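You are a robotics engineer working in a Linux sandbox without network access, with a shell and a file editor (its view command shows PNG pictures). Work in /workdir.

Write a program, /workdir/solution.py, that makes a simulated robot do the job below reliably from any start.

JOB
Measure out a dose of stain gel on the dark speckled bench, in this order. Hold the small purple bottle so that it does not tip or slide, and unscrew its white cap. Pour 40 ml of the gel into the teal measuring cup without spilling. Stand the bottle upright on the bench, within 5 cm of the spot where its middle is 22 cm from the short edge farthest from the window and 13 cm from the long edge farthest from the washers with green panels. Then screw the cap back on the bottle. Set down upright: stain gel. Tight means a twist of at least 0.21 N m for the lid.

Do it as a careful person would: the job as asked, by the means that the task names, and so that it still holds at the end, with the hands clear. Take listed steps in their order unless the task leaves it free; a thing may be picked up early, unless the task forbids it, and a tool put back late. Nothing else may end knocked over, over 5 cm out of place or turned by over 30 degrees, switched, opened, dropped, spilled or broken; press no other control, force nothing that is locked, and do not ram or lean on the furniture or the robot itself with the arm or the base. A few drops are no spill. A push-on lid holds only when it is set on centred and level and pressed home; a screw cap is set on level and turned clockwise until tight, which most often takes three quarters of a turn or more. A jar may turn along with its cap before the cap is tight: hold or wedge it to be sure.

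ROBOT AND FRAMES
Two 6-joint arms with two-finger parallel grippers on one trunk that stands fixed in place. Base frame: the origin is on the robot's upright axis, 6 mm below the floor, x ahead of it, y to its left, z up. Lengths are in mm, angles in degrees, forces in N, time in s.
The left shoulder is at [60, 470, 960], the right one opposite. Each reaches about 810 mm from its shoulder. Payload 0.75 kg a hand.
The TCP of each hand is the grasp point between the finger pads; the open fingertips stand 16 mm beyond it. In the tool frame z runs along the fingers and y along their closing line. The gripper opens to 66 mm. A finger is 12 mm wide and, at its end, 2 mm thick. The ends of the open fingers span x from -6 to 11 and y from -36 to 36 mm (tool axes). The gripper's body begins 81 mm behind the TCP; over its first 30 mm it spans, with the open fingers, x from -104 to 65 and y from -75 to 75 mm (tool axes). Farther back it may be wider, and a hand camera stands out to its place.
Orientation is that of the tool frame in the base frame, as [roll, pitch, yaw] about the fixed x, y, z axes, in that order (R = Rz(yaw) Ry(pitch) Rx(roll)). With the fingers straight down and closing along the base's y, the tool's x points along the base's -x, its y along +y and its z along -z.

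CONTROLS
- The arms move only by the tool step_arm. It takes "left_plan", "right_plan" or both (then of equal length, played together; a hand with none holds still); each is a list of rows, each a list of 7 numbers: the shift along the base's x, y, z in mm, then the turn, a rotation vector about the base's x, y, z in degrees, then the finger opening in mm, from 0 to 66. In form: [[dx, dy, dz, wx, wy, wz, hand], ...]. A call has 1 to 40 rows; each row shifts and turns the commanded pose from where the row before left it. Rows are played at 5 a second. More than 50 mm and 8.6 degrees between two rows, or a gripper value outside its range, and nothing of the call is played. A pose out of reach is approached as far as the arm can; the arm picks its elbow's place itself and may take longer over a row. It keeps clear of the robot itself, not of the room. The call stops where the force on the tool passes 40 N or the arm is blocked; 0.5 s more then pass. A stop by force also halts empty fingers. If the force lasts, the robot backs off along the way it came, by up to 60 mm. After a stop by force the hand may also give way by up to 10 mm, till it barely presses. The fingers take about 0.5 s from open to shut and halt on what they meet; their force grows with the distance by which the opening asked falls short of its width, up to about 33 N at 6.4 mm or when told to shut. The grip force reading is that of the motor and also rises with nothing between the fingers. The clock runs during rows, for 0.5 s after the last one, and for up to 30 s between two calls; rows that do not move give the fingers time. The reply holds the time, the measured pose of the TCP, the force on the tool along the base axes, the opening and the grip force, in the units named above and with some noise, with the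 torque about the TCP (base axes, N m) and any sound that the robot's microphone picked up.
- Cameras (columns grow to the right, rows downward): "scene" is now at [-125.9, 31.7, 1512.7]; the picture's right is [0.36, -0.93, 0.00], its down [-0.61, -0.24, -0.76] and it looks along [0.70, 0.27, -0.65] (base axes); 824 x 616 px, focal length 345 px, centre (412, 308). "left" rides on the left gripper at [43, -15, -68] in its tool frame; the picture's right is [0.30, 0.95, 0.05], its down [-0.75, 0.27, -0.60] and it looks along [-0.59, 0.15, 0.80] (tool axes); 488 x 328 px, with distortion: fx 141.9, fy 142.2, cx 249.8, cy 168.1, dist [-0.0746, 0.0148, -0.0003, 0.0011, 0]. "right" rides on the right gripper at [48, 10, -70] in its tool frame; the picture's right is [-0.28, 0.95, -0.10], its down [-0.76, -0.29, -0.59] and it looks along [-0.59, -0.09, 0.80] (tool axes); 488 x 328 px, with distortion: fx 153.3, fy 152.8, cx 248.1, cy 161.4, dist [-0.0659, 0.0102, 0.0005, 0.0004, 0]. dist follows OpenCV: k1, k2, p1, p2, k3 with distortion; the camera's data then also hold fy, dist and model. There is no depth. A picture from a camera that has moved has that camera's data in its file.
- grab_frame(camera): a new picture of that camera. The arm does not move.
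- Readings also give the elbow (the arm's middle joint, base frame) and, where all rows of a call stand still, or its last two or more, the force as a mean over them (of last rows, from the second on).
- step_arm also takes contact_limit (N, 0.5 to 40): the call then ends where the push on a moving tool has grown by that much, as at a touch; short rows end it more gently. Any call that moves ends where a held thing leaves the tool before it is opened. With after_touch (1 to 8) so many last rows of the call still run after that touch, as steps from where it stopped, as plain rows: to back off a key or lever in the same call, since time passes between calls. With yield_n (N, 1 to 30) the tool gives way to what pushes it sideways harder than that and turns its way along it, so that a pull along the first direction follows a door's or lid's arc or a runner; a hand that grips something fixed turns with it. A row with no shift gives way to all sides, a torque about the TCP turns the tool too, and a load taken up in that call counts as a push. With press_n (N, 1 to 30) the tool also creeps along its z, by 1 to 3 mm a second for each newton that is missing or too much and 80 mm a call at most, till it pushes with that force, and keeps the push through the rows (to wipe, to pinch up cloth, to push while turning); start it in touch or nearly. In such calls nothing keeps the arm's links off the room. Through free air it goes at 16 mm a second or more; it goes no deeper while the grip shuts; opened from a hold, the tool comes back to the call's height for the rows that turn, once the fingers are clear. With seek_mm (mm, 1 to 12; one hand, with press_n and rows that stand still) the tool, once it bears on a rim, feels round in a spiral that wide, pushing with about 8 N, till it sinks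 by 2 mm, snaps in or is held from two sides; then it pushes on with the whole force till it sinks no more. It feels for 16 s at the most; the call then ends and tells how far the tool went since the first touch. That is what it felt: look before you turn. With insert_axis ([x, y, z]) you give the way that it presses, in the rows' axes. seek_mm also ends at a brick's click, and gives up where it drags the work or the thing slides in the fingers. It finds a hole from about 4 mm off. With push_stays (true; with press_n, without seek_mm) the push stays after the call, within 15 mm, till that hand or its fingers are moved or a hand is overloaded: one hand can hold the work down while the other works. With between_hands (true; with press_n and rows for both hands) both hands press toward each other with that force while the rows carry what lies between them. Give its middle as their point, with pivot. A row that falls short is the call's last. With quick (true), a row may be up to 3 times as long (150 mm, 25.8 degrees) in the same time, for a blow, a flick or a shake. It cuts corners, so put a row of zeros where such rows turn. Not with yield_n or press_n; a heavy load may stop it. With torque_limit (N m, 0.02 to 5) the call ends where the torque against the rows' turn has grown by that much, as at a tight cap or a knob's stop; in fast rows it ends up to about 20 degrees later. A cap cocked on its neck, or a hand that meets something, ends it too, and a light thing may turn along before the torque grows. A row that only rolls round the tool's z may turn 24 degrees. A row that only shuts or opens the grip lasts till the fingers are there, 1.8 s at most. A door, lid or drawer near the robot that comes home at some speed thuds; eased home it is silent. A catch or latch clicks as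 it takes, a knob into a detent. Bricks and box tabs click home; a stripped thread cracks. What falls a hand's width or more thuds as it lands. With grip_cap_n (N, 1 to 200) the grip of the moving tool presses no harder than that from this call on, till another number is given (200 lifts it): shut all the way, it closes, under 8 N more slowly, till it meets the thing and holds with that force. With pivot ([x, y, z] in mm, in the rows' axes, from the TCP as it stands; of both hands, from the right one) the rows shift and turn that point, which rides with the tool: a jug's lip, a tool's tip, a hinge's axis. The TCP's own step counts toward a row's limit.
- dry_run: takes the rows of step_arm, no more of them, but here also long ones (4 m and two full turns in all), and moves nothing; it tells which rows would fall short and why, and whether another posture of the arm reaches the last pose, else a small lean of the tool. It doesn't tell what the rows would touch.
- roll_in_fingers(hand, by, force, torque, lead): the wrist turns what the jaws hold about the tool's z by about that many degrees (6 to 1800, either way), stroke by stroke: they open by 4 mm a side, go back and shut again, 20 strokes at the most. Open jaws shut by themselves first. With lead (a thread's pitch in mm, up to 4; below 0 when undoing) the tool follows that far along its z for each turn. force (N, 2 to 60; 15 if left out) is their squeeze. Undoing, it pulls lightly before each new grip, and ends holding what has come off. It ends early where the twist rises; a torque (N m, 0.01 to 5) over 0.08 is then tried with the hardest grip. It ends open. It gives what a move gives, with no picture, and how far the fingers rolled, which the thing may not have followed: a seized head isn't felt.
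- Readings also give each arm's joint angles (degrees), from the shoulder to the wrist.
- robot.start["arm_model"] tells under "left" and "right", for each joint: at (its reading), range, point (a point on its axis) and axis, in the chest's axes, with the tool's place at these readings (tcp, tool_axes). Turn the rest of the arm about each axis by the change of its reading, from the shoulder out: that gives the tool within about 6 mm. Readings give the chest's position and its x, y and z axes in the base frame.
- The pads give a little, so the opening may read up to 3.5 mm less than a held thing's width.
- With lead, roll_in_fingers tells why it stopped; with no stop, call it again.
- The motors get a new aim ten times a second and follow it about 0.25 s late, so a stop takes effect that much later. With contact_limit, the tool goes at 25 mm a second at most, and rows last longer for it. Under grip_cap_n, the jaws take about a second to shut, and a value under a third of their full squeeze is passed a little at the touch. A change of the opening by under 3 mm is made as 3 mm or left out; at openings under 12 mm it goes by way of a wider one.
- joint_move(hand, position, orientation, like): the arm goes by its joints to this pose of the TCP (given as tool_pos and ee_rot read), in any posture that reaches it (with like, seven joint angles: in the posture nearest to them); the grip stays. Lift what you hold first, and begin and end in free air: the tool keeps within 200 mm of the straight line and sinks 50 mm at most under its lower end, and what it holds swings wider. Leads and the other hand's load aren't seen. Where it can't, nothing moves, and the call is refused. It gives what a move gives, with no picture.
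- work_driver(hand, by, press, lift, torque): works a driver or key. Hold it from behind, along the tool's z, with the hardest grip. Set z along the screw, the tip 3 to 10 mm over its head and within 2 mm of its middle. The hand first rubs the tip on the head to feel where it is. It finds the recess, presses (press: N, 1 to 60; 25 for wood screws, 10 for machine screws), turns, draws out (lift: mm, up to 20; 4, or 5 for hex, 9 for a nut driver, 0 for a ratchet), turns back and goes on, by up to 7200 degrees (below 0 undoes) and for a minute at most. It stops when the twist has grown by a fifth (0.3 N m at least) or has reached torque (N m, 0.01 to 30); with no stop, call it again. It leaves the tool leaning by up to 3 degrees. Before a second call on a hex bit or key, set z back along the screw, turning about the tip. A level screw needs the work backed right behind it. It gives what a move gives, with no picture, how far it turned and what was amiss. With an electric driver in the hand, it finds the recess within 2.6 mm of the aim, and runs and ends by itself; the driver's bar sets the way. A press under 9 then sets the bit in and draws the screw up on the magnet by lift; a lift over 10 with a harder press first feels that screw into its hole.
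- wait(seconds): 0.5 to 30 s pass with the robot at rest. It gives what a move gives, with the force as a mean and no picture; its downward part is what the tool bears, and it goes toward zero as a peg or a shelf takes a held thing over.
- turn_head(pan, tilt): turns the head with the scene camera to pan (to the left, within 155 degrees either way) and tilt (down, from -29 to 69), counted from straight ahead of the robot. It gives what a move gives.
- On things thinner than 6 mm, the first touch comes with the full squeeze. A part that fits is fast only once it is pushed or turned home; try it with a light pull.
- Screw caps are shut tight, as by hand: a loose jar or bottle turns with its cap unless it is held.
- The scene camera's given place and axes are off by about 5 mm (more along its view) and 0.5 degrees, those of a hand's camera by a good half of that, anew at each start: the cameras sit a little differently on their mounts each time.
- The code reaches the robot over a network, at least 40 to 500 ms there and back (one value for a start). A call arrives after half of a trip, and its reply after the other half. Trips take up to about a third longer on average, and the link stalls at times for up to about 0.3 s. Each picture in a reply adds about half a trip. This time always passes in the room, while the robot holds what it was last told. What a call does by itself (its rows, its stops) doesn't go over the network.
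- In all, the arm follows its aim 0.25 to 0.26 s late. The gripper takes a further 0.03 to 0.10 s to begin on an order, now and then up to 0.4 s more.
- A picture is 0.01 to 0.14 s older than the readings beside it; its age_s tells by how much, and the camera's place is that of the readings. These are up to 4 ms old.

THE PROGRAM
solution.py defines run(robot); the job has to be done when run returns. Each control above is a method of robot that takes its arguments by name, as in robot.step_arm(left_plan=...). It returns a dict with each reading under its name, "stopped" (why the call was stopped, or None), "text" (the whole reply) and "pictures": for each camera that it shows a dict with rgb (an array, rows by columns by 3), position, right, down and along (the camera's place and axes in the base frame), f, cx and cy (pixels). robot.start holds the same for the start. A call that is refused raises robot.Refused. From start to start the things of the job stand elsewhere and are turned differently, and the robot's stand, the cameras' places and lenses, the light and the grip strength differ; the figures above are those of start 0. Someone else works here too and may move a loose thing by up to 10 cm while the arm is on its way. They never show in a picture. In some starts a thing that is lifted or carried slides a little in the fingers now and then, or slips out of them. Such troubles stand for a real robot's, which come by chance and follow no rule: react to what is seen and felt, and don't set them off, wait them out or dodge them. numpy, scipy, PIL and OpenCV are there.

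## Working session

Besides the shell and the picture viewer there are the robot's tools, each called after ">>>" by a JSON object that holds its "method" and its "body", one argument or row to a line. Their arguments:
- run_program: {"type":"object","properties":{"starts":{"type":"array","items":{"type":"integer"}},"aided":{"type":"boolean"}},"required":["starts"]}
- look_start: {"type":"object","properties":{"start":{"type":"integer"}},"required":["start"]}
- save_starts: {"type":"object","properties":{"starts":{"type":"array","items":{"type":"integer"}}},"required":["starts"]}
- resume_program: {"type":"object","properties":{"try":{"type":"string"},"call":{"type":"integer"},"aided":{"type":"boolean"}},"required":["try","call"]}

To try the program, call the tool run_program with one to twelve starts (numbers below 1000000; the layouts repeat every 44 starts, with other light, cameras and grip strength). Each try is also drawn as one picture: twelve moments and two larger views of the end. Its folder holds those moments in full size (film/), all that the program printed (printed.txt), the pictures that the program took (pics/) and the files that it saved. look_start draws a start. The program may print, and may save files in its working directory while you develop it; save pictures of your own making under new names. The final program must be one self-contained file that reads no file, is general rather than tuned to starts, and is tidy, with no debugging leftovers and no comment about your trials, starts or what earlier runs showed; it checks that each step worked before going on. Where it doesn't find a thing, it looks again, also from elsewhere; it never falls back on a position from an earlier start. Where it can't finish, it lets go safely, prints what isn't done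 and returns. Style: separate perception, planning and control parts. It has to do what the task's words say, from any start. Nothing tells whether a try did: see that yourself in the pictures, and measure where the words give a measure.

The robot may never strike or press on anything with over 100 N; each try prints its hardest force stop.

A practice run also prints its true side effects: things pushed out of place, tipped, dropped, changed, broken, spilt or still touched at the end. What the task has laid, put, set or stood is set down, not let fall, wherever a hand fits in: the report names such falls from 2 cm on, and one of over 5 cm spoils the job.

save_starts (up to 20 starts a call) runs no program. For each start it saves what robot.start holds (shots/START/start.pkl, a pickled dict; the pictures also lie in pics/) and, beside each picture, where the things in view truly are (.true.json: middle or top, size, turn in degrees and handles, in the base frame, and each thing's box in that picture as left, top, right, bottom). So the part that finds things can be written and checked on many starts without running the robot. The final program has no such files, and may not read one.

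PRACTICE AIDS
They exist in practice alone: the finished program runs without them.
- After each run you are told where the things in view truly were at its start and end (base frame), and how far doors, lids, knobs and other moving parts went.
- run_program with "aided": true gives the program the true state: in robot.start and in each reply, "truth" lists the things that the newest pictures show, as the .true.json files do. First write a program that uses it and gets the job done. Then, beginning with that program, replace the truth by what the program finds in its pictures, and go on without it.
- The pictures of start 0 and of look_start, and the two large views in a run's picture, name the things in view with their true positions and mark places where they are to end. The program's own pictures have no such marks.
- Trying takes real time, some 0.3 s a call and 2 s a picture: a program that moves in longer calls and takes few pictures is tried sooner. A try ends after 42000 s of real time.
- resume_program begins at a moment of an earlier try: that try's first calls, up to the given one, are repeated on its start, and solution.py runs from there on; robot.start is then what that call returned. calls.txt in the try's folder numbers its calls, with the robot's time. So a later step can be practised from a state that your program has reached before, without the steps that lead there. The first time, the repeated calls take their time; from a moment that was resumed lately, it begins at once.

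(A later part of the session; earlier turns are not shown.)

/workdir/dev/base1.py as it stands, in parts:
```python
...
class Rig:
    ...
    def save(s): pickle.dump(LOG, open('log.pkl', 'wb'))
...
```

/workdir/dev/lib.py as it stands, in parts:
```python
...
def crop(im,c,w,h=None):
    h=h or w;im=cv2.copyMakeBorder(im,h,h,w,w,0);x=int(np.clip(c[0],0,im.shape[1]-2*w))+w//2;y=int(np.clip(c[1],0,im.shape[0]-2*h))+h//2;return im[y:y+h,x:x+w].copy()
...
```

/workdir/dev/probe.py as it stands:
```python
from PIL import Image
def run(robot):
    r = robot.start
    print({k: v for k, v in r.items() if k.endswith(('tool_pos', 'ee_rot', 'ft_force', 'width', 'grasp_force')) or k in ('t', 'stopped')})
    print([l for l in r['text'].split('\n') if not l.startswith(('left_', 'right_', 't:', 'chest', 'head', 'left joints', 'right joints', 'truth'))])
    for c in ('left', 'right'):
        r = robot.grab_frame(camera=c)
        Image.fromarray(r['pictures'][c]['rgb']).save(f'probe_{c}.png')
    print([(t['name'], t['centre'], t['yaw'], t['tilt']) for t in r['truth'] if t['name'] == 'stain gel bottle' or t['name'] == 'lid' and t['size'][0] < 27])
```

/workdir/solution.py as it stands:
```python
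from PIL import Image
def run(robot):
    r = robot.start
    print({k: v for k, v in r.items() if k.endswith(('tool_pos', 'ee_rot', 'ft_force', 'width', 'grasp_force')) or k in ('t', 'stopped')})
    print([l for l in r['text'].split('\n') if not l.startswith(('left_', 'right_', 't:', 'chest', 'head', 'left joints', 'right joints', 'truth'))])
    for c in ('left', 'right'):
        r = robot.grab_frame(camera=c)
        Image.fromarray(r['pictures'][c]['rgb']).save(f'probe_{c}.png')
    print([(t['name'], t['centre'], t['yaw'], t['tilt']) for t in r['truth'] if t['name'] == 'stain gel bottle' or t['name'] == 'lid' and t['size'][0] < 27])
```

```bash
cd /workdir; grep -o "#1[12][0-9] step[0-9]* t=[0-9.]*" runs/036_start44006/dbg.txt | sed 's/step//; s/t=//' | tr '\n' ';'; echo; sed -n 90,122p runs/034_start44006/calls.txt | cut -d' ' -f1,2 | tr '\n' ';'; grep "#129 " runs/036_start44006/dbg.txt; grep "> take_bottle\|> choose_hands\|> calibrate" runs/036_start44006/dbg.txt | head; python - <<'E'
from PIL import Image
W=Image.new('RGB',(1464,656+0))
for i,f in enumerate(['037_start44006/probe_left.png','037_start44006/probe_right.png','034_start44006/pics/097_left.png','034_start44006/pics/103_right.png','034_start44006/pics/106_right.png','034_start44006/pics/336_left.png']):
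    W.paste(Image.open('runs/'+f),(488*(i%3),328*(i//3)))
W.save('/tmp/a.png')
E
```

```text
#110 1 168.2;#111 2 169.4;#112 8 171.6;#113 2 172.9;#114 9 175.4;#115 1 176.2;#116 2 177.5;#117 9 180.0;#118 2 181.2;#119 9 183.6;#120 1 184.5;#121 2 185.7;#122 9 188.1;#123 2 189.3;#124 9 191.7;#125 1 192.5;#126 2 193.7;#127 8 196.2;#128 1 197.1;#129 2 198.3;
90 141.3;91 142.1;92 143.3;93 145.8;94 146.6;95 147.8;96 150.0;97 151.2;98 153.6;99 154.4;100 155.6;101 157.9;102 159.1;103 161.3;104 162.1;105 163.3;106 165.6;107 166.4;108 167.2;109 168.4;110 170.6;111 171.5;112 172.7;113 174.9;114 176.2;115 178.7;116 179.5;117 180.5;118 182.7;119 184.5;120 186.9;121 187.7;122 188.9;  #129 step2 t=198.3 r p=[453.5  70.2 994.6] e=[-1.6  0.9  0.5] er=[-0.4 -0.3  0.1] F=[2.3 1.7 0.3] M=[0.05, -0.07, 0.04] w=23.5 g=33.0 q=[ 54.  36.  89.   0. -36.   4.]  
> choose_hands None T54
> calibrate None T189
> choose_hands None T190
> calibrate None T261
> choose_hands None T263
> take_bottle None T308
```

View /tmp/a.png

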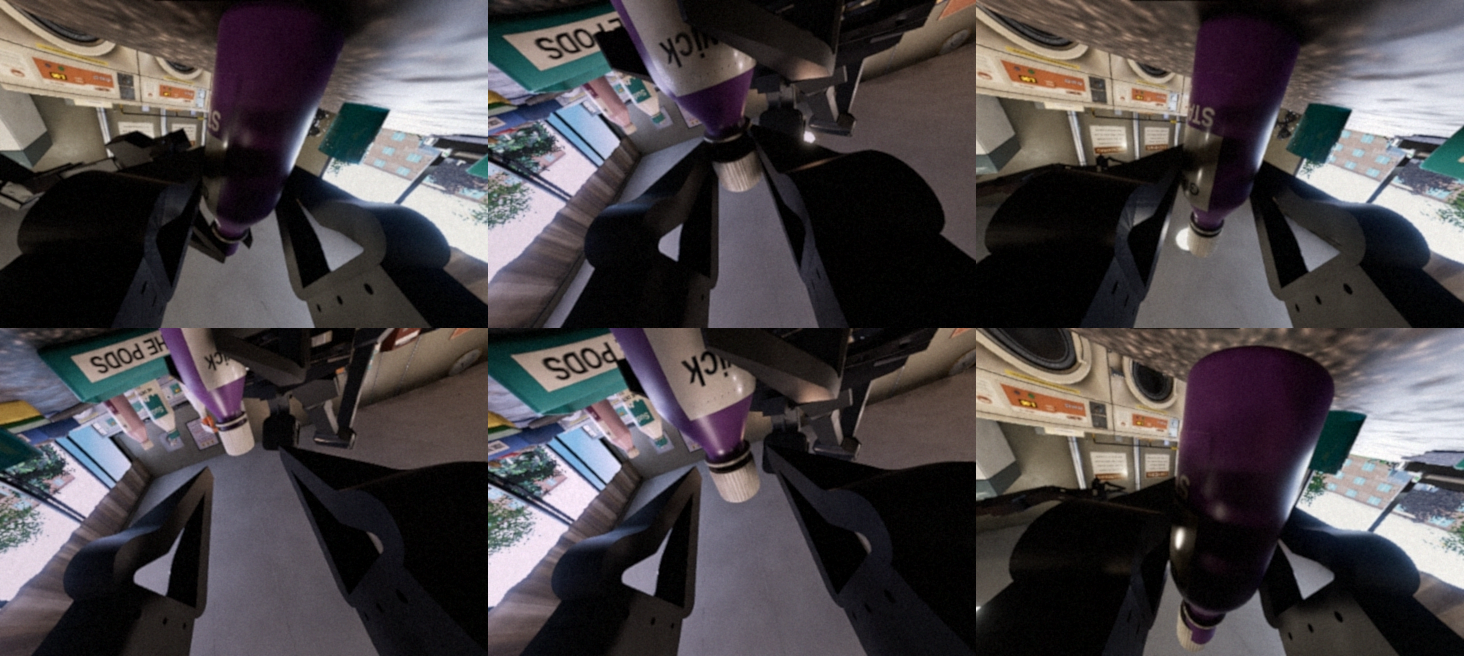

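```bash
cd /workdir; sed -i "/not l.startswith/d" solution.py; cp solution.py dev/probe.py
```

```text
(no output)
```

>>> {"method": "resume_program", "body": {
  "try": "034_start44006",
  "call": 118,
  "aided": true
}}

```text
start 44006: the program ran to its end; ended at 183 s after 2 calls; force stops 0; side effects: stain bottle is still touched; picture: runs/038_start44006/film.png
truly, at the start (base frame, mm): stain gel bottle middle [459.0, 78.0, 935.0], turned -55.0 degrees; measuring cup middle [666.0, 71.0, 909.0], turned -56.0 degrees; folding bench top top [1138.0, 309.0, 871.0], turned -1.0 degrees; lid middle [459.0, 78.0, 993.0], turned 19.0 degrees; yellow cleaning cloth middle [366.0, 323.0, 872.0], its own corners [[443.0, 219.0, 873.0], [453.0, 415.0, 873.0], [294.0, 425.0, 872.0], [285.0, 229.0, 872.0]], 100% lying open; detergent pod middle [522.0, 258.0, 885.0], turned -27.0 degrees; detergent pod middle [564.0, 233.0, 885.0], turned -25.0 degrees; detergent pod middle [550.0, 302.0, 885.0], turned -31.0 degrees; pod tub middle [582.0, 256.0, 894.0], turned -29.0 degrees; detergent pod middle [596.0, 273.0, 885.0], turned -31.0 degrees; dolly peg middle [334.0, 489.0, 882.0], turned 4.0 degrees; detergent pod middle [617.0, 209.0, 885.0], turned -26.0 degrees; dolly peg middle [333.0, 515.0, 882.0], turned 4.0 degrees; detergent pod middle [643.0, 254.0, 885.0], turned -25.0 degrees; dolly peg middle [439.0, 496.0, 882.0], turned -176.0 degrees; dolly peg middle [331.0, 541.0, 882.0], turned 4.0 degrees
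truly, at the end (base frame, mm): stain gel bottle middle [457.0, 74.0, 936.0], turned -56.0 degrees; measuring cup middle [666.0, 71.0, 909.0], turned -56.0 degrees; folding bench top top [1138.0, 309.0, 871.0], turned -1.0 degrees; lid middle [456.0, 68.0, 997.0], turned -139.0 degrees; detergent pod middle [564.0, 233.0, 885.0], turned -25.0 degrees; detergent pod middle [522.0, 258.0, 885.0], turned -27.0 degrees; detergent pod middle [617.0, 209.0, 885.0], turned -26.0 degrees; pod tub middle [582.0, 256.0, 894.0], turned -29.0 degrees; detergent pod middle [596.0, 273.0, 885.0], turned -31.0 degrees; detergent pod middle [550.0, 302.0, 885.0], turned -31.0 degrees; detergent pod middle [643.0, 254.0, 885.0], turned -25.0 degrees; blank card drawer middle [593.0, 7.0, 709.0], slid to 50.8 (shut 0.0, open 300.0); yellow cleaning cloth middle [366.0, 323.0, 872.0], its own corners [[443.0, 219.0, 873.0], [453.0, 415.0, 873.0], [294.0, 425.0, 872.0], [285.0, 229.0, 872.0]], 100% lying open; dolly peg middle [439.0, 496.0, 882.0], turned -176.0 degrees; dolly peg middle [334.0, 489.0, 882.0], turned 4.0 degrees
truly, parts that move: spray bottle trigger turns from 0 (shut) to 20 (open) degrees: -0 at the start, -0 to -0 on the way, -0 at the end; blank card drawer slides from 0 (shut) to 300 (open) mm: 50.8 at the start, 50.8 to 50.8 on the way, 50.8 at the end
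{'stopped': None, 't': 182.7, 'left_tool_pos': [464.9, 78.0, 941.1], 'left_ee_rot': [-133.8, 79.1, 173.2], 'left_ft_force': [-3.1, 0.2, 9.4], 'left_grip_width': 40.1, 'left_grasp_force': 33.4, 'right_tool_pos': [455.0, 67.4, 1000.5], 'right_ee_rot': [71.1, 85.8, 124.9], 'right_ft_force': [11.6, 13.5, -8.4], 'right_grip_width': 46.3, 'right_grasp_force': 0.0}
[('stain gel bottle', [457.0, 74.0, 936.0], -56.0, 1), ('lid', [456.0, 68.0, 997.0], -139.0, 1)]
```

>>> {"method": "resume_program", "body": {
  "try": "034_start44006",
  "call": 115,
  "aided": true
}}

```text
start 44006: the program ran to its end; ended at 179 s after 2 calls; force stops 0; side effects: stain bottle is still touched; stain bottle/cap is still touched; picture: runs/039_start44006/film.png
truly, at the start (base frame, mm): stain gel bottle middle [459.0, 78.0, 935.0], turned -55.0 degrees; measuring cup middle [666.0, 71.0, 909.0], turned -56.0 degrees; folding bench top top [1138.0, 309.0, 871.0], turned -1.0 degrees; lid middle [459.0, 78.0, 993.0], turned 19.0 degrees; yellow cleaning cloth middle [366.0, 323.0, 872.0], its own corners [[443.0, 219.0, 873.0], [453.0, 415.0, 873.0], [294.0, 425.0, 872.0], [285.0, 229.0, 872.0]], 100% lying open; detergent pod middle [522.0, 258.0, 885.0], turned -27.0 degrees; detergent pod middle [564.0, 233.0, 885.0], turned -25.0 degrees; detergent pod middle [550.0, 302.0, 885.0], turned -31.0 degrees; pod tub middle [582.0, 256.0, 894.0], turned -29.0 degrees; detergent pod middle [596.0, 273.0, 885.0], turned -31.0 degrees; dolly peg middle [334.0, 489.0, 882.0], turned 4.0 degrees; detergent pod middle [617.0, 209.0, 885.0], turned -26.0 degrees; dolly peg middle [333.0, 515.0, 882.0], turned 4.0 degrees; detergent pod middle [643.0, 254.0, 885.0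], turned -25.0 degrees; dolly peg middle [439.0, 496.0, 882.0], turned -176.0 degrees; dolly peg middle [331.0, 541.0, 882.0], turned 4.0 degrees
truly, at the end (base frame, mm): stain gel bottle middle [457.0, 73.0, 936.0], turned -56.0 degrees; measuring cup middle [666.0, 71.0, 909.0], turned -56.0 degrees; folding bench top top [1138.0, 309.0, 871.0], turned -1.0 degrees; lid middle [457.0, 72.0, 999.0], turned -142.0 degrees; detergent pod middle [564.0, 233.0, 885.0], turned -25.0 degrees; detergent pod middle [522.0, 258.0, 885.0], turned -27.0 degrees; detergent pod middle [617.0, 209.0, 885.0], turned -26.0 degrees; pod tub middle [582.0, 256.0, 894.0], turned -29.0 degrees; detergent pod middle [596.0, 273.0, 885.0], turned -31.0 degrees; detergent pod middle [550.0, 302.0, 885.0], turned -31.0 degrees; detergent pod middle [643.0, 254.0, 885.0], turned -25.0 degrees; blank card drawer middle [593.0, 7.0, 709.0], slid to 50.8 (shut 0.0, open 300.0); yellow cleaning cloth middle [366.0, 323.0, 872.0], its own corners [[443.0, 219.0, 873.0], [453.0, 415.0, 873.0], [294.0, 425.0, 872.0], [285.0, 229.0, 872.0]], 100% lying open; dolly peg middle [439.0, 496.0, 882.0], turned -176.0 degrees; dolly peg middle [334.0, 489.0, 882.0], turned 4.0 degrees
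truly, parts that move: spray bottle trigger turns from 0 (shut) to 20 (open) degrees: -0 at the start, -0 to -0 on the way, -0 at the end; blank card drawer slides from 0 (shut) to 300 (open) mm: 50.8 at the start, 50.8 to 50.8 on the way, 50.8 at the end
{'stopped': None, 't': 178.7, 'left_tool_pos': [464.7, 77.8, 941.1], 'left_ee_rot': [-134.2, 79.2, 172.7], 'left_ft_force': [-3.8, -0.4, 8.4], 'left_grip_width': 40.1, 'left_grasp_force': 33.4, 'right_tool_pos': [449.0, 67.1, 1004.8], 'right_ee_rot': [74.0, 86.2, 169.0], 'right_ft_force': [-14.7, -11.3, 3.1], 'right_grip_width': 23.3, 'right_grasp_force': 32.8}
[('stain gel bottle', [457.0, 73.0, 936.0], -56.0, 1), ('lid', [457.0, 72.0, 999.0], -142.0, 1)]
```

```bash
cd /workdir; python - <<'E'
from PIL import Image
W=Image.new('RGB',(1500,400))
for i,(f,c) in enumerate([('039_start44006/probe_left.png',(230,235)),('039_start44006/probe_right.png',(248,150)),('038_start44006/probe_left.png',(230,235)),('038_start44006/probe_right.png',(248,150)),('034_start44006/pics/336_left.png',(220,290))]):
    W.paste(Image.open('runs/'+f).crop((c[0]-45,c[1]-60,c[0]+45,c[1]+60)).resize((300,400),Image.LANCZOS).point(lambda v:int(255*(v/255)**.7)),(300*i,0))
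W.save('/tmp/a.png')
E
grep -n "CAP\b.*=\|NECK.*=\|CAP_SEAT.*=\|^LIP\|^BODY_GRIP\|^SHORT" src/[0-3]*.py | cut -c1-200
```

```text
src/1_perception.py:164:NECK = Lathe([(108, 10.1), (128, 10.1)], purple, [1], pitch=2.0)
src/1_perception.py:168:CAP, CUP = (CAP_OFF, Rim(13.1), Rim(10.7)), (CUP_WALL,)
src/1_perception.py:169:LIP, CAP_SEAT = 128.0, 109.5  # heights on the bottle of its mouth and of the shut cap's rim
src/1_perception.py:280:    own_cap = fit_outline(cap_view, CAP, rim, cap_axis, slack=1.5, lean=0.6, pivot=0)
src/1_perception.py:290:        far_cap = fit_outline(bottle_view, CAP, guess, cap_axis, slack=4, lean=0.6, pivot=0)
src/3_planning.py:8:BODY_GRIP, BODY_PITCH, CAP_GRIP = 65.0, 10.0, 124.0
src/3_planning.py:10:SHORT_STROKE, THREAD_LEAD = 20.0, 3.0
```

View /tmp/a.png

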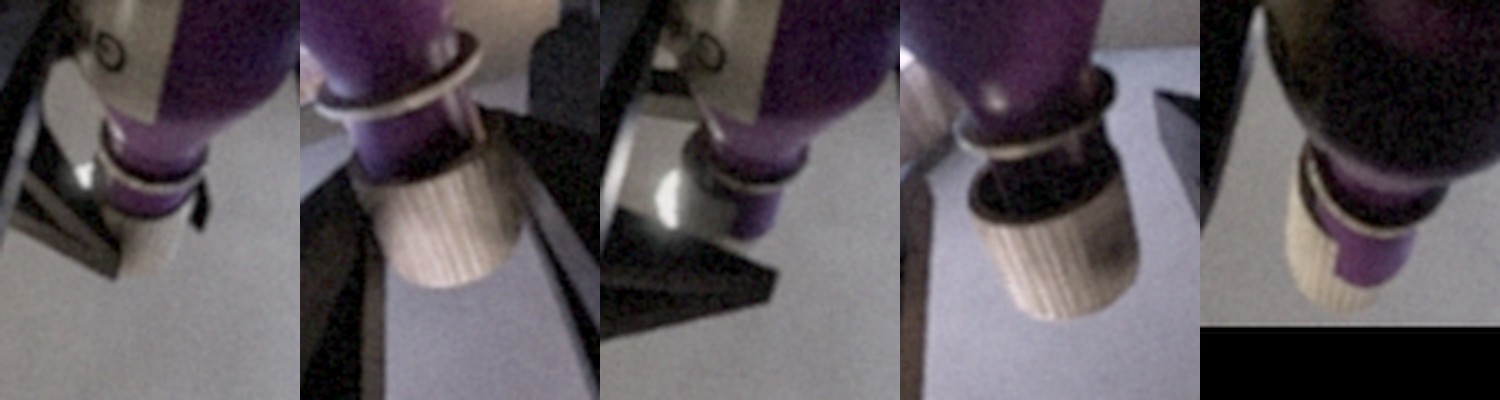

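>>> {"method": "resume_program", "body": {
  "try": "034_start44006",
  "call": 116,
  "aided": true
}}

```text
start 44006: the program ran to its end; ended at 180 s after 2 calls; force stops 0; side effects: stain bottle is still touched; stain bottle/cap is still touched; picture: runs/040_start44006/film.png
truly, at the start (base frame, mm): stain gel bottle middle [459.0, 78.0, 935.0], turned -55.0 degrees; measuring cup middle [666.0, 71.0, 909.0], turned -56.0 degrees; folding bench top top [1138.0, 309.0, 871.0], turned -1.0 degrees; lid middle [459.0, 78.0, 993.0], turned 19.0 degrees; yellow cleaning cloth middle [366.0, 323.0, 872.0], its own corners [[443.0, 219.0, 873.0], [453.0, 415.0, 873.0], [294.0, 425.0, 872.0], [285.0, 229.0, 872.0]], 100% lying open; detergent pod middle [522.0, 258.0, 885.0], turned -27.0 degrees; detergent pod middle [564.0, 233.0, 885.0], turned -25.0 degrees; detergent pod middle [550.0, 302.0, 885.0], turned -31.0 degrees; pod tub middle [582.0, 256.0, 894.0], turned -29.0 degrees; detergent pod middle [596.0, 273.0, 885.0], turned -31.0 degrees; dolly peg middle [334.0, 489.0, 882.0], turned 4.0 degrees; detergent pod middle [617.0, 209.0, 885.0], turned -26.0 degrees; dolly peg middle [333.0, 515.0, 882.0], turned 4.0 degrees; detergent pod middle [643.0, 254.0, 885.0], turned -25.0 degrees; dolly peg middle [439.0, 496.0, 882.0], turned -176.0 degrees; dolly peg middle [331.0, 541.0, 882.0], turned 4.0 degrees
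truly, at the end (base frame, mm): stain gel bottle middle [457.0, 73.0, 936.0], turned -56.0 degrees; measuring cup middle [666.0, 71.0, 909.0], turned -56.0 degrees; folding bench top top [1138.0, 309.0, 871.0], turned -1.0 degrees; lid middle [457.0, 72.0, 1000.0], turned -142.0 degrees; detergent pod middle [564.0, 233.0, 885.0], turned -25.0 degrees; detergent pod middle [522.0, 258.0, 885.0], turned -27.0 degrees; detergent pod middle [617.0, 209.0, 885.0], turned -26.0 degrees; pod tub middle [582.0, 256.0, 894.0], turned -29.0 degrees; detergent pod middle [596.0, 273.0, 885.0], turned -31.0 degrees; detergent pod middle [550.0, 302.0, 885.0], turned -31.0 degrees; detergent pod middle [643.0, 254.0, 885.0], turned -25.0 degrees; blank card drawer middle [593.0, 7.0, 709.0], slid to 50.8 (shut 0.0, open 300.0); yellow cleaning cloth middle [366.0, 323.0, 872.0], its own corners [[443.0, 219.0, 873.0], [453.0, 415.0, 873.0], [294.0, 425.0, 872.0], [285.0, 229.0, 872.0]], 100% lying open; dolly peg middle [439.0, 496.0, 882.0], turned -176.0 degrees; dolly peg middle [334.0, 489.0, 882.0], turned 4.0 degrees
truly, parts that move: blank card drawer slides from 0 (shut) to 300 (open) mm: 50.8 at the start, 50.8 to 50.8 on the way, 50.8 at the end
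{'stopped': None, 't': 179.5, 'left_tool_pos': [464.7, 77.8, 941.1], 'left_ee_rot': [-134.1, 79.2, 172.8], 'left_ft_force': [-3.2, 0.0, 8.6], 'left_grip_width': 40.1, 'left_grasp_force': 33.4, 'right_tool_pos': [449.4, 67.3, 1004.7], 'right_ee_rot': [72.7, 86.3, 167.8], 'right_ft_force': [12.7, 9.1, -2.1], 'right_grip_width': 23.3, 'right_grasp_force': 32.8}
[('stain gel bottle', [457.0, 73.0, 936.0], -56.0, 1), ('lid', [457.0, 72.0, 1000.0], -142.0, 1)]
```

```bash
cd /workdir; for s in 92246 104307; do echo $s; awk '{d=$2-p; p=$2; printf "%s%s ", (NR%10==0?"["$1":"int($2)"]":""), ($4=="step_arm"?sprintf("%.1f",d):substr($4,1,1))}' runs/034_start$s/calls.txt | sed 's/.*\[70:/[70:/'; echo; done; grep -v "step_arm$\|grab_frame$\|turn_head$\|joint_move$\|wait$" runs/034_start92246/calls.txt; python - <<'E'
from PIL import Image
W=Image.new('RGB',(1280,1200))
for i,s in enumerate((92246,104307)): W.paste(Image.open(f'runs/034_start{s}/film.png').crop((0,0,1280,600)),(0,600*i))
W.save('/tmp/a.png')
E
```

```text
92246
[70:144]1.1 1.3 g 3.4 1.7 2.7 1.2 1.6 2.6 1.6 [80:164]2.8 1.2 1.7 2.8 1.6 2.8 1.3 2.8 2.9 1.7 [90:185]2.7 1.2 1.6 2.6 2.1 2.7 1.2 1.7 2.7 1.6 [100:205]2.8 1.6 1.6 2.8 g 2.0 g 5.1 1.4 1.4 [110:224]1.2 1.6 g 2.5 g g 2.5 1.6 g 4.0 [120:239]g 6.7 g 2.9 g g 2.4 4.8 1.6 2.0 [130:264]2.8 g 2.9 g g 2.7 4.4 2.0 1.9 3.0 [140:283]g 2.9 g g 2.6 4.8 2.3 1.8 2.8 g [150:306]3.6 g g 2.3 4.8 2.2 1.8 3.6 g 3.7 [160:327]g g 2.3 4.8 2.4 1.8 3.2 g 3.3 g [170:348]g 2.4 4.8 2.4 1.8 3.5 g 9.4 g 2.6 [180:376]g 2.1 1.3 1.4 1.4 1.4 1.4 1.4 1.5 1.3 [190:391]1.4 1.4 1.4 1.8 1.3 1.5 1.3 1.4 1.4 1.4 [200:405]1.4 1.4 1.4 1.6 g g g 2.2 1.3 1.4 [210:418]1.3 g 2.0 g 5.5 1.3 1.3 g 2.9 1.4 [220:435]1.4 g g 1.9 g g 3.2 3.8 3.0 2.5 [230:455]2.8 2.2 g 1.6 1.2 3.6 1.2 2.4 3.4 1.2 [240:474]2.4 3.6 1.2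 2.0 3.5 2.2 3.6 1.2 2.0 3.6 [250:499]2.1 3.6 1.2 2.0 3.5 2.2 4.1 1.2 2.4 2.2 [260:524]2.4 2.9 1.2 2.0 2.3 1.5 1.4 3.7 1.4 1.4 [270:543]1.3 1.5 2.3 1.6 1.6 4.4 t g 
104307
[70:109]g 1.2 1.2 2.7 0.8 1.2 2.7 0.8 0.8 1.1 [80:124]2.8 0.8 1.1 2.8 1.2 2.7 0.8 1.2 2.8 1.1 [90:141]2.8 0.8 1.2 2.7 1.2 2.8 1.1 2.4 g 1.4 [100:155]g 2.9 0.9 1.0 0.8 2.0 g 1.0 g 2.1 [110:166]g g 1.8 1.2 g 2.0 1.0 1.0 0.7 1.4 [120:176]0.8 1.0 1.7 1.0 0.8 4.3 t g 5.1 g [130:193]2.0 1.3 g g 1.0 2.0 0.7 0.8 g 1.4 [140:201]g g 1.8 g 3.3 g 6.7 g 2.4 g [150:216]g 1.6 4.4 1.3 1.4 2.0 g 1.9 g g [160:230]1.6 0.8 0.8 4.2 1.5 1.4 2.1 g 1.9 g [170:243]g 1.8 4.6 1.9 1.8 1.9 g 2.2 g g [180:260]1.9 0.9 0.7 4.8 2.0 1.4 2.0 g 2.1 g [190:274]g 1.8 4.8 2.0 1.3 2.3 g 2.0 g g [200:291]1.9 4.8 2.0 1.5 2.2 g 2.1 g g 1.7 [210:306]0.8 0.7 4.8 2.2 1.4 2.2 g 1.9 g g [220:322]1.8 0.9 0.8 0.7 4.8 2.4 1.5 1.9 g 2.0 [230:337]g g 1.9 4.8 2.1 1.4 1.9 g 1.9 g [240:355]3.8 1.5 1.6 1.7 1.5 1.0 1.0 0.9 0.8 1.2 [250:367]0.7 1.0 1.8 1.1 1.2 5.0 t g 4.7 g [260:385]1.9 1.2 0.8 0.7 g g 2.1 1.0 0.7 0.8 [270:393]0.8 g 1.0 0.8 0.9 0.8 0.8 g 1.0 0.7 [280:400]0.9 1.0 1.0 g 1.1 0.8 0.8 0.7 0.8 g [290:409]1.9 g g 1.8 g 3.2 g 4.5 g 3.0 [300:421]g g 1.9 0.9 0.8 4.7 2.4 1.4 1.9 g [310:438]2.0 g g 1.8 4.7 2.2 1.6 2.0 g 2.0 [320:452]g g 1.6 0.8 0.8 4.9 2.2 1.8 2.2 g [330:477]9.7 1.6 g 1.9 g 1.5 1.0 1.0 1.0 0.9 [340:487]0.8 2.0 g g g 1.2 1.0 0.8 g 1.4 [350:494]g 4.1 0.8 1.1 g 2.1 g g 1.3 g [360:503]g 1.1 g g 2.5 2.4 2.6 2.2 2.4 1.8 [370:519]g 1.0 0.8 1.6 0.7 1.6 3.4 0.8 1.9 3.4 [380:535]0.8 1.5 3.5 1.8 3.4 0.7 1.2 3.4 0.7 2.0 [390:556]3.4 0.8 1.1 3.4 0.8 1.9 3.4 0.8 1.1 2.0 [400:572]0.7 0.8 1.8 2.3 0.8 1.2 1.7 1.2 0.8 4.4 [410:588]0.9 1.1 0.8 1.2 1.7 1.2 1.2 4.8 t g 
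```

View /tmp/a.png

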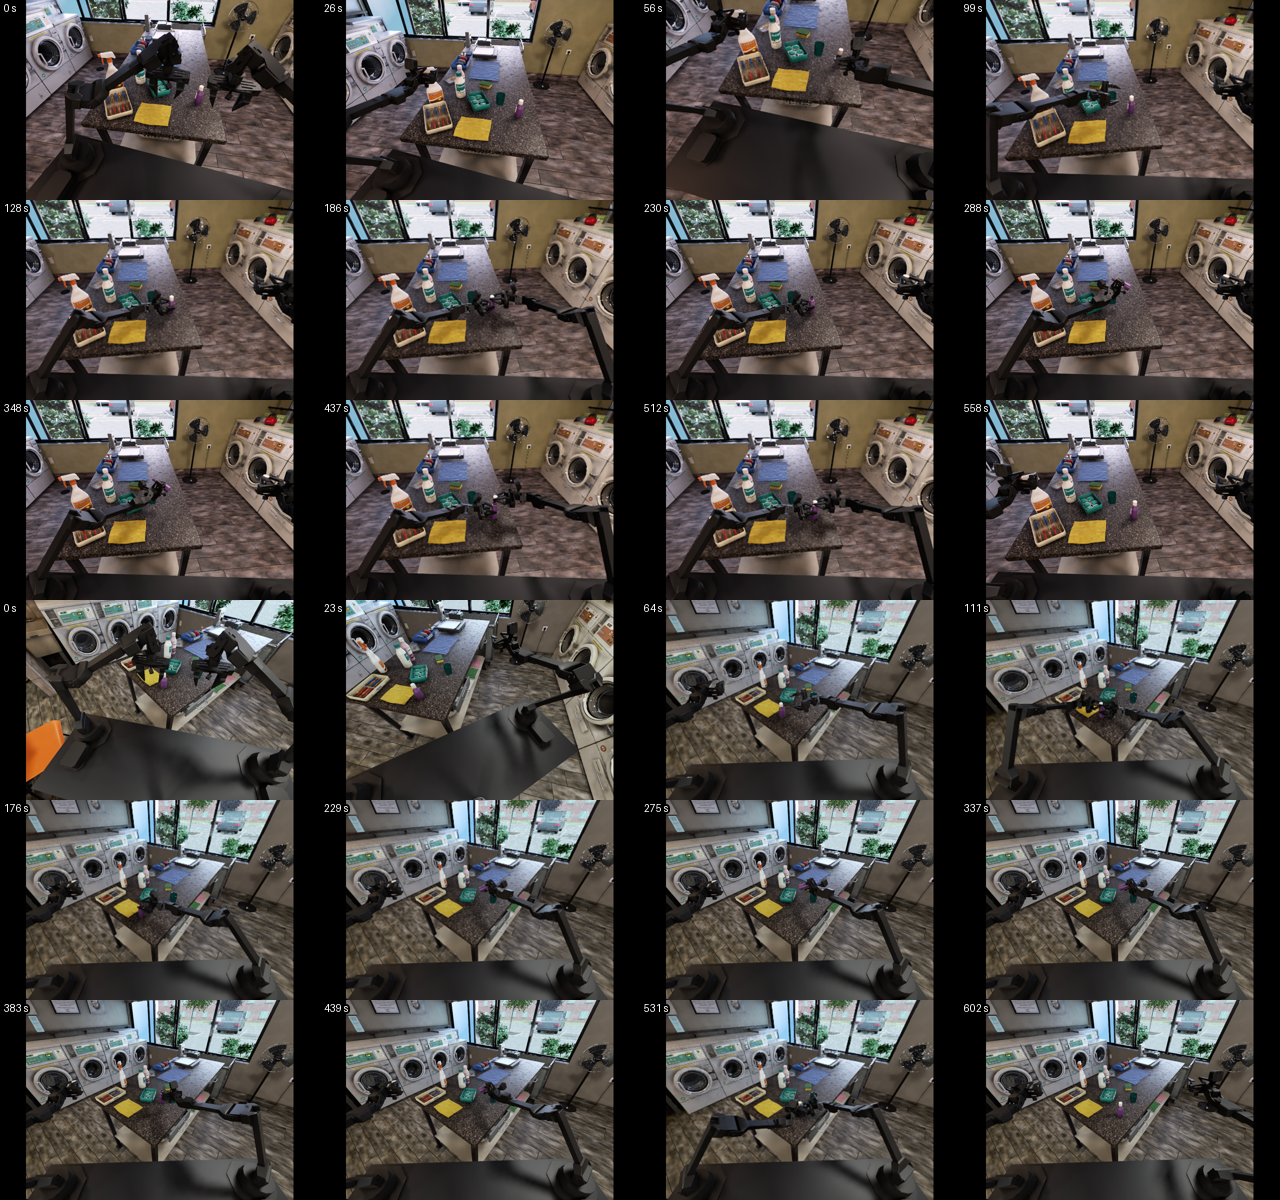

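```bash
cd /workdir; sed -n 256,298p src/5_job.py; sed -n 171,187p src/5_job.py; python - <<'E'
from PIL import Image, ImageDraw
import glob
def pics(s):
    F=sorted(f for f in glob.glob(f'runs/034_start{s}/pics/*.png') if '/000_' not in f)
    G=[l.split() for l in open(f'runs/034_start{s}/calls.txt') if 'grab' in l]
    print(len(F),len(G)); return {int(g[0]):f for g,f in zip(G,F)}
A,B=pics(104307),pics(92246)
L=[(A,n) for n in (108,110,111,114,236,239,292,294)]+[(B,n) for n in (179,181,204,211)]
W=Image.new('RGB',(1464,738))
for i,(P,n) in enumerate(L):
    n=min(P,key=lambda k:abs(k-n));im=Image.open(P[n]).convert('RGB').resize((366,246)).point(lambda v:int(255*(v/255)**.75));ImageDraw.Draw(im).text((4,4),str(n),fill='yellow');W.paste(im,(366*(i%4),246*(i//4)))
W.save('/tmp/a.png')
E
```

```text
    def lift_bottle(self, arm):
        for height in (30, CARRY_LIFT):
            rise = self.scene.survey.height + height - arm.carried[0][2]
            if rise > 14:
                arm.go(arm.pose[0] + rise * UP, arm.pose[1], within=14, stride=7)
                self.check_load(arm)

    def swing_bottle(self, arm, plan):
        above = flat(plan.foot) + (self.scene.survey.height + CARRY_LIFT) * UP
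        arm.swing(inverse(arm.hand, *upright_pose(arm.load, above, plan.heading)), step=4)

    def carry_bottle(self, arm, plan, height):
        """Bring the bottle, upright, to a height above a planned place."""
        self.lift_bottle(arm)
        self.swing_bottle(arm, plan)
        self.check_load(arm)
        arm.go(*upright_pose(arm.load, plan.foot + height * UP, plan.heading), within=6, stride=14)
        self.check_load(arm)

    def lower_bottle(self, arm, place):
        """Lower the bottle until the bench bears it, and open the fingers; gives its foot."""
        bench = self.scene.survey.height
        if arm.carried[0][2] > bench + 14:
            arm.go(*upright_pose(arm.load, flat(place) + (bench + 12) * UP, arm.heading), within=5, stride=8)
        heights = [arm.carried[0][2] - bench]
        for _ in range(20):
            arm.shift(-4 * UP, stride=2.1)
            heights.append(arm.carried[0][2] - bench)
            if len(heights) > 2 and heights[-1] < 6 and heights[-3] - heights[-1] < 3:
                break
        foot = arm.carried[0]
        arm.release(OPEN)
        return foot

    def put_aside(self, arm):
        """Set the bottle down right where it is, or else on a free part of the bench."""
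        scene, place = self.scene, arm.carried[0]
        if place[2] > scene.survey.height + 20 and not is_free(place, scene.corner, scene.survey.room, scene.posts):
            plan = cheapest(plan_grasp(arm.hand, foot, scene.posts) for foot in scene.places)
            self.swing_bottle(arm, plan)
            place = plan.foot
        self.lower_bottle(arm, place)

    def come_over(self, arm, pose):
        arm.swing(hover(arm.hand, *pose, max(self.scene.survey.height + 175, pose[0][2] + 35)))

    @staticmethod
    def come_down(arm, pose):
        arm.go(pose[0] + 35 * UP, pose[1], within=15)
        arm.go(*pose, within=6)

    def withdraw(self, arm):
        if arm.parked:
            return
        tcp, axes = arm.pose
        tcp = tcp - 55 * unit(flat(axes[:, 2])) + 10 * UP
        arm.go(tcp, axes, within=15, stride=10)
        arm.go(tcp + 45 * UP, axes, within=25)
        arm.swing(hover(arm.hand, tcp, axes, self.scene.survey.height + 215))
        arm.park()
113 113
70 70
```

View /tmp/a.png

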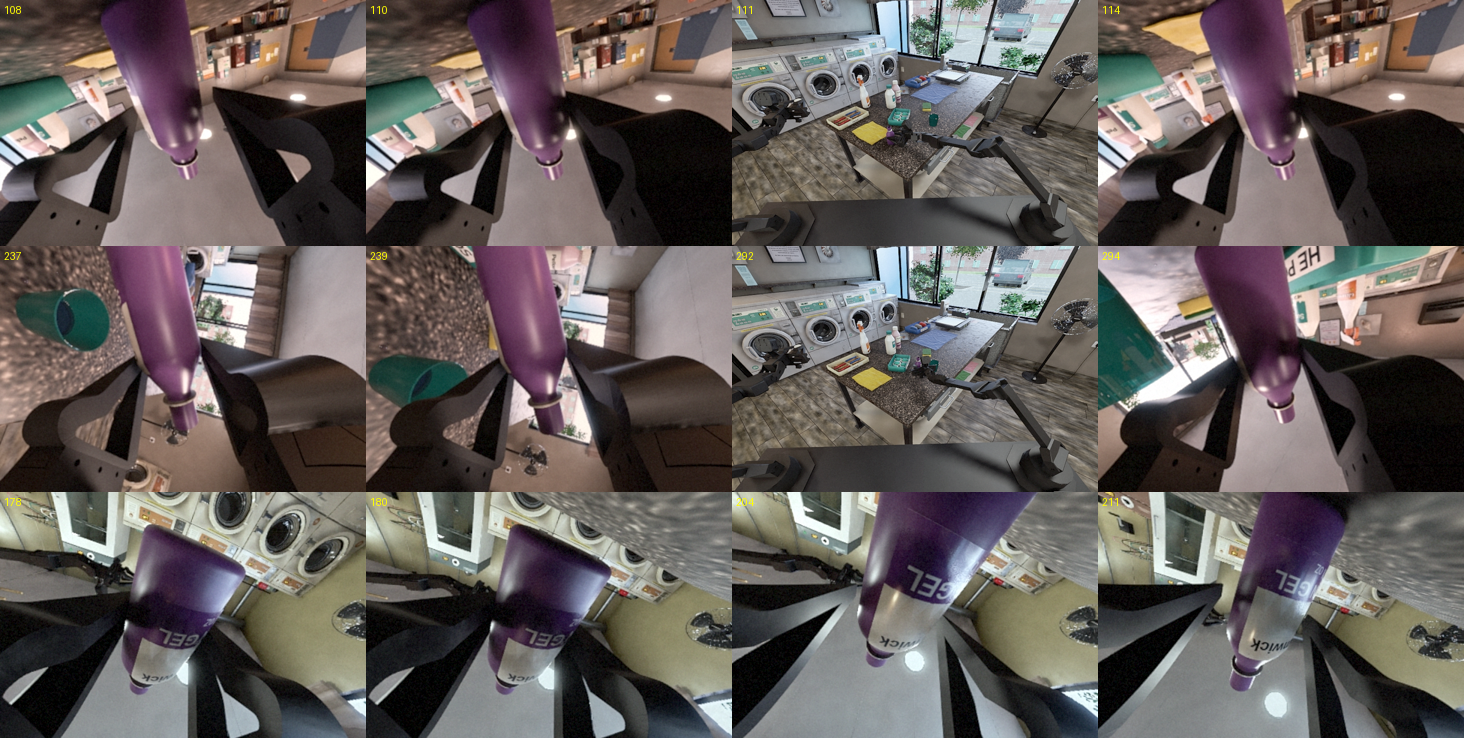

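```bash
cd /workdir; cat > dev/picmap.py <<'E'
import glob
def picmap(run):
    F=sorted(f for f in glob.glob(f'/workdir/runs/{run}/pics/*.png') if '/000_' not in f)
    G=[l.split() for l in open(f'/workdir/runs/{run}/calls.txt') if 'grab' in l]
    return {int(g[0]):f for g,f in zip(G,F)}
E
cd dev; python - <<'E'
from PIL import Image, ImageDraw
from picmap import *
P=picmap('034_start92246');L=[n for n in P if 114<n<181 and 'left' in P[n]];print(L)
L=L[:4]+L[4:-2:3][:6]+L[-2:]
W=Image.new('RGB',(1464,738))
for i,n in enumerate(L):
    im=Image.open(P[n]).convert('RGB').resize((366,246)).point(lambda v:int(255*(v/255)**.75));ImageDraw.Draw(im).text((4,4),str(n),fill='yellow');W.paste(im,(366*(i%4),246*(i//4)))
W.save('/tmp/a.png')
E
cd ..; grep -n "^def track(" -A28 src/1_perception.py | cut -d- -f2-; cat runs/034_start92246/pics/$(ls runs/034_start92246/pics | grep left.json | tail -1) | tr -d ' \n' | cut -c1-500
```

```text
[118, 120, 122, 124, 131, 133, 140, 142, 149, 151, 158, 160, 167, 169, 176, 178, 180]
248:def track(view, shape, foot, axis, pivot):
    """Fit a shape near its expected pose; it counts as having slid only where that fits clearly better."""
    steady = fit_outline(view, shape, foot, axis, 4.0, 0.6, pivot)
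    slid = fit_outline(view, shape, foot, axis, 7.0, 7.0, pivot)
    slid = fit_outline(view, shape, slid.foot, slid.axis, 3.0, 4.0, pivot)
    return slid if slid.score > steady.score + 0.06 else steady


def track_held(view, shape, foot, axis, pivot):
    """Track a held bottle, which may also have slid a long way down."""
    near = track(view, shape, foot, axis, pivot)
    far = max((fit_outline(view, shape, foot - drop * axis, axis, 5.0, 2.0, pivot) for drop in (14, 26, 38, 50)),
              key=lambda fit: fit.score)
    return far if far.score > near.score + 0.1 else near


def wears_cap(view, foot, axis):
    """Whether something hides the bottle's purple neck."""
    neck = foot + np.outer(np.arange(LIP - 8, LIP), axis) + NECK.radii[0] * unit(flat(view.origin - foot))
    return purple(sample(view.smooth, view.project(neck))).mean() < 0.6


def hangs_from(view, cap):
    """Whether the bottle's shoulder shows right under the middle of the cap."""
    shoulder = cap - np.outer(np.arange(21, 29), UP)
    return purple(sample(view.smooth, view.project(shoulder))).mean() > 0.5


def sight_cap_and_neck(bottle_view, cap_view, bottle, cap, skew):
{"position":[501.4,13.5,916.6],"right":[0.9107,0.2145,-0.3531],"down":[0.218,0.4761,0.8519],"along":[0.3508,-0.8528,0.3868],"f":164.6,"cx":238.7,"cy":162.6,"fy":164.9,"dist":[-0.0966,0.0349,0.0001,-0.0004,0],"model":"radial","age_s":0.046}
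```

View /tmp/a.png

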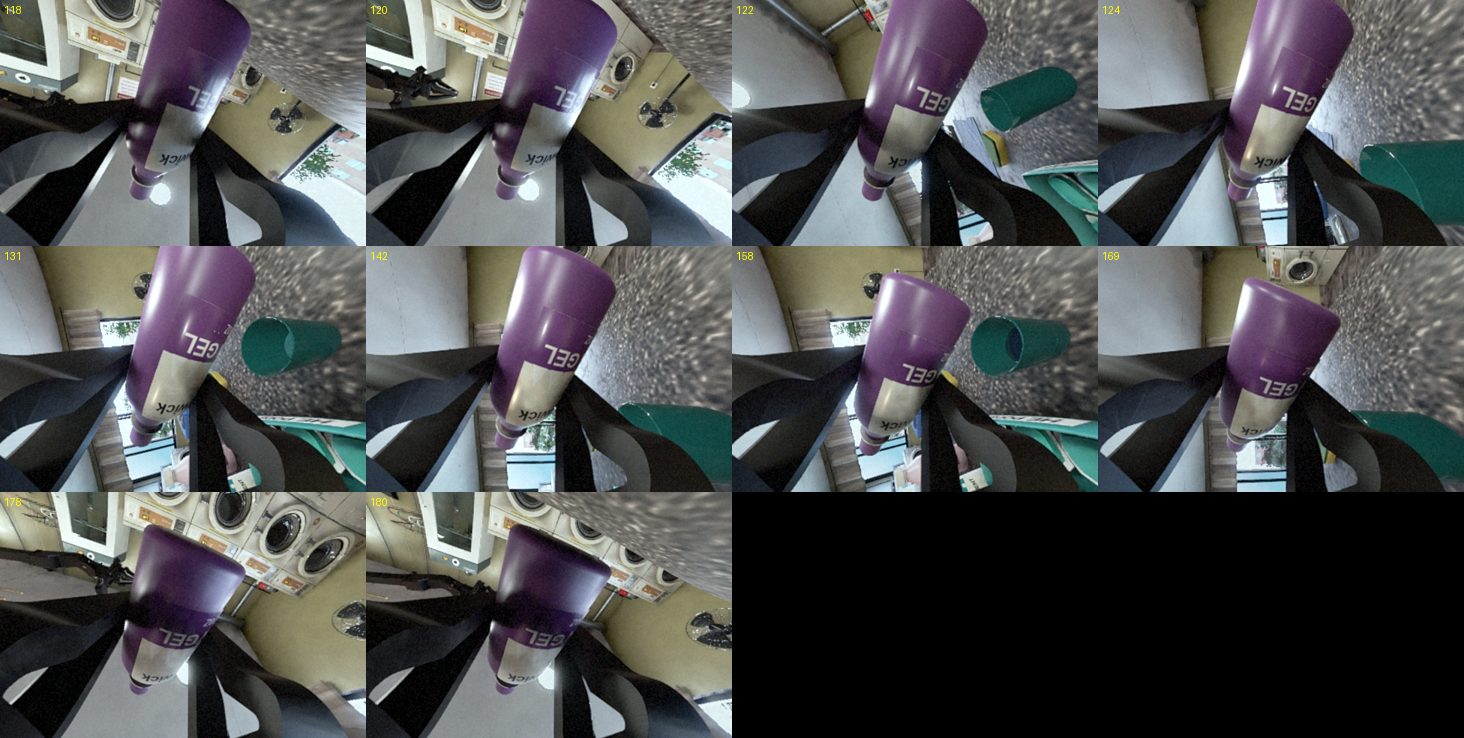

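>>> {"method": "resume_program", "body": {
  "try": "034_start92246",
  "call": 181,
  "aided": true
}}

```text
start 92246: the program ran to its end; ended at 380 s after 2 calls; force stops 0; side effects: stain bottle is still touched; stain bottle/cap is still touched; picture: runs/041_start92246/film.png
truly, at the start (base frame, mm): stain gel bottle middle [564.0, -50.0, 948.0], turned 142.0 degrees; measuring cup middle [671.0, 82.0, 921.0], turned 170.0 degrees; folding bench top top [1161.0, 287.0, 884.0], turned 7.0 degrees; yellow cleaning cloth middle [394.0, 200.0, 885.0], its own corners [[484.0, 107.0, 885.0], [468.0, 303.0, 885.0], [310.0, 292.0, 885.0], [326.0, 96.0, 885.0]], 100% lying open; lid middle [564.0, -50.0, 1005.0], turned -167.0 degrees; dolly peg middle [405.0, 375.0, 895.0], turned 36.0 degrees; dolly peg middle [390.0, 396.0, 895.0], turned 36.0 degrees; dolly peg middle [374.0, 417.0, 895.0], turned 36.0 degrees; detergent pod middle [574.0, 227.0, 897.0], turned 32.0 degrees; detergent pod middle [600.0, 182.0, 897.0], turned 36.0 degrees; dolly peg middle [359.0, 438.0, 895.0], turned 36.0 degrees; dolly peg middle [343.0, 458.0, 895.0], turned 36.0 degrees
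truly, at the end (base frame, mm): stain gel bottle middle [511.0, -60.0, 963.0], turned 140.0 degrees; measuring cup middle [671.0, 82.0, 921.0], turned 170.0 degrees; folding bench top top [1161.0, 287.0, 884.0], turned 7.0 degrees; lid middle [469.0, -476.0, 1204.0], turned -18.0 degrees; detergent pod middle [600.0, 182.0, 897.0], turned 36.0 degrees; yellow cleaning cloth middle [394.0, 200.0, 885.0], its own corners [[484.0, 107.0, 885.0], [468.0, 303.0, 885.0], [310.0, 292.0, 885.0], [326.0, 96.0, 885.0]], 100% lying open; detergent pod middle [574.0, 227.0, 897.0], turned 32.0 degrees; detergent pod middle [642.0, 208.0, 897.0], turned 38.0 degrees; pod tub middle [630.0, 235.0, 906.0], turned 34.0 degrees; detergent pod middle [620.0, 255.0, 897.0], turned 32.0 degrees; detergent pod middle [687.0, 245.0, 897.0], turned 37.0 degrees; detergent pod middle [658.0, 288.0, 897.0], turned 38.0 degrees
truly, parts that move: spray bottle trigger turns from 0 (shut) to 20 (open) degrees: -0 at the start, -0 to -0 on the way, -0 at the end; blank card drawer slides from 0 (shut) to 300 (open) mm: 50.7 at the start, 50.7 to 50.7 on the way, 50.7 at the end
{'stopped': None, 't': 378.5, 'left_tool_pos': [517.5, -58.8, 956.1], 'left_ee_rot': [15.0, 87.8, -64.0], 'left_ft_force': [-15.1, 9.6, 6.4], 'left_grip_width': 38.8, 'left_grasp_force': 27.4, 'right_tool_pos': [474.2, -478.7, 1198.8], 'right_ee_rot': [3.0, 85.3, 1.8], 'right_ft_force': [11.7, -0.9, 2.0], 'right_grip_width': 21.7, 'right_grasp_force': 32.6}
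[('stain gel bottle', [511.0, -60.0, 963.0], 140.0, 1), ('lid', [469.0, -476.0, 1204.0], -18.0, 7)]
```

>>> {"method": "resume_program", "body": {
  "try": "034_start92246",
  "call": 190,
  "aided": true
}}

```text
start 92246: the program ran to its end; ended at 393 s after 2 calls; force stops 0; side effects: stain bottle is still touched; stain bottle/cap is still touched; picture: runs/042_start92246/film.png
truly, at the start (base frame, mm): stain gel bottle middle [564.0, -50.0, 948.0], turned 142.0 degrees; measuring cup middle [671.0, 82.0, 921.0], turned 170.0 degrees; folding bench top top [1161.0, 287.0, 884.0], turned 7.0 degrees; yellow cleaning cloth middle [394.0, 200.0, 885.0], its own corners [[484.0, 107.0, 885.0], [468.0, 303.0, 885.0], [310.0, 292.0, 885.0], [326.0, 96.0, 885.0]], 100% lying open; lid middle [564.0, -50.0, 1005.0], turned -167.0 degrees; dolly peg middle [405.0, 375.0, 895.0], turned 36.0 degrees; dolly peg middle [390.0, 396.0, 895.0], turned 36.0 degrees; dolly peg middle [374.0, 417.0, 895.0], turned 36.0 degrees; detergent pod middle [574.0, 227.0, 897.0], turned 32.0 degrees; detergent pod middle [600.0, 182.0, 897.0], turned 36.0 degrees; dolly peg middle [359.0, 438.0, 895.0], turned 36.0 degrees; dolly peg middle [343.0, 458.0, 895.0], turned 36.0 degrees
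truly, at the end (base frame, mm): stain gel bottle middle [516.0, -60.0, 967.0], turned 140.0 degrees; measuring cup middle [671.0, 82.0, 921.0], turned 170.0 degrees; folding bench top top [1161.0, 287.0, 884.0], turned 7.0 degrees; lid middle [469.0, -476.0, 1204.0], turned -18.0 degrees; detergent pod middle [600.0, 182.0, 897.0], turned 36.0 degrees; yellow cleaning cloth middle [394.0, 200.0, 885.0], its own corners [[484.0, 107.0, 885.0], [468.0, 303.0, 885.0], [310.0, 292.0, 885.0], [326.0, 96.0, 885.0]], 100% lying open; detergent pod middle [574.0, 227.0, 897.0], turned 32.0 degrees; detergent pod middle [642.0, 208.0, 897.0], turned 38.0 degrees; pod tub middle [630.0, 235.0, 906.0], turned 34.0 degrees; detergent pod middle [620.0, 255.0, 897.0], turned 32.0 degrees; detergent pod middle [687.0, 245.0, 897.0], turned 37.0 degrees; detergent pod middle [658.0, 288.0, 897.0], turned 38.0 degrees
{'stopped': None, 't': 391.0, 'left_tool_pos': [523.3, -59.6, 960.4], 'left_ee_rot': [-1.3, 84.4, -80.4], 'left_ft_force': [-15.3, 12.5, 23.5], 'left_grip_width': 38.8, 'left_grasp_force': 27.4, 'right_tool_pos': [474.2, -478.7, 1198.8], 'right_ee_rot': [3.0, 85.3, 1.8], 'right_ft_force': [11.6, -0.9, 2.0], 'right_grip_width': 21.7, 'right_grasp_force': 32.6}
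[('stain gel bottle', [516.0, -60.0, 967.0], 140.0, 3), ('lid', [469.0, -476.0, 1204.0], -18.0, 7)]
```

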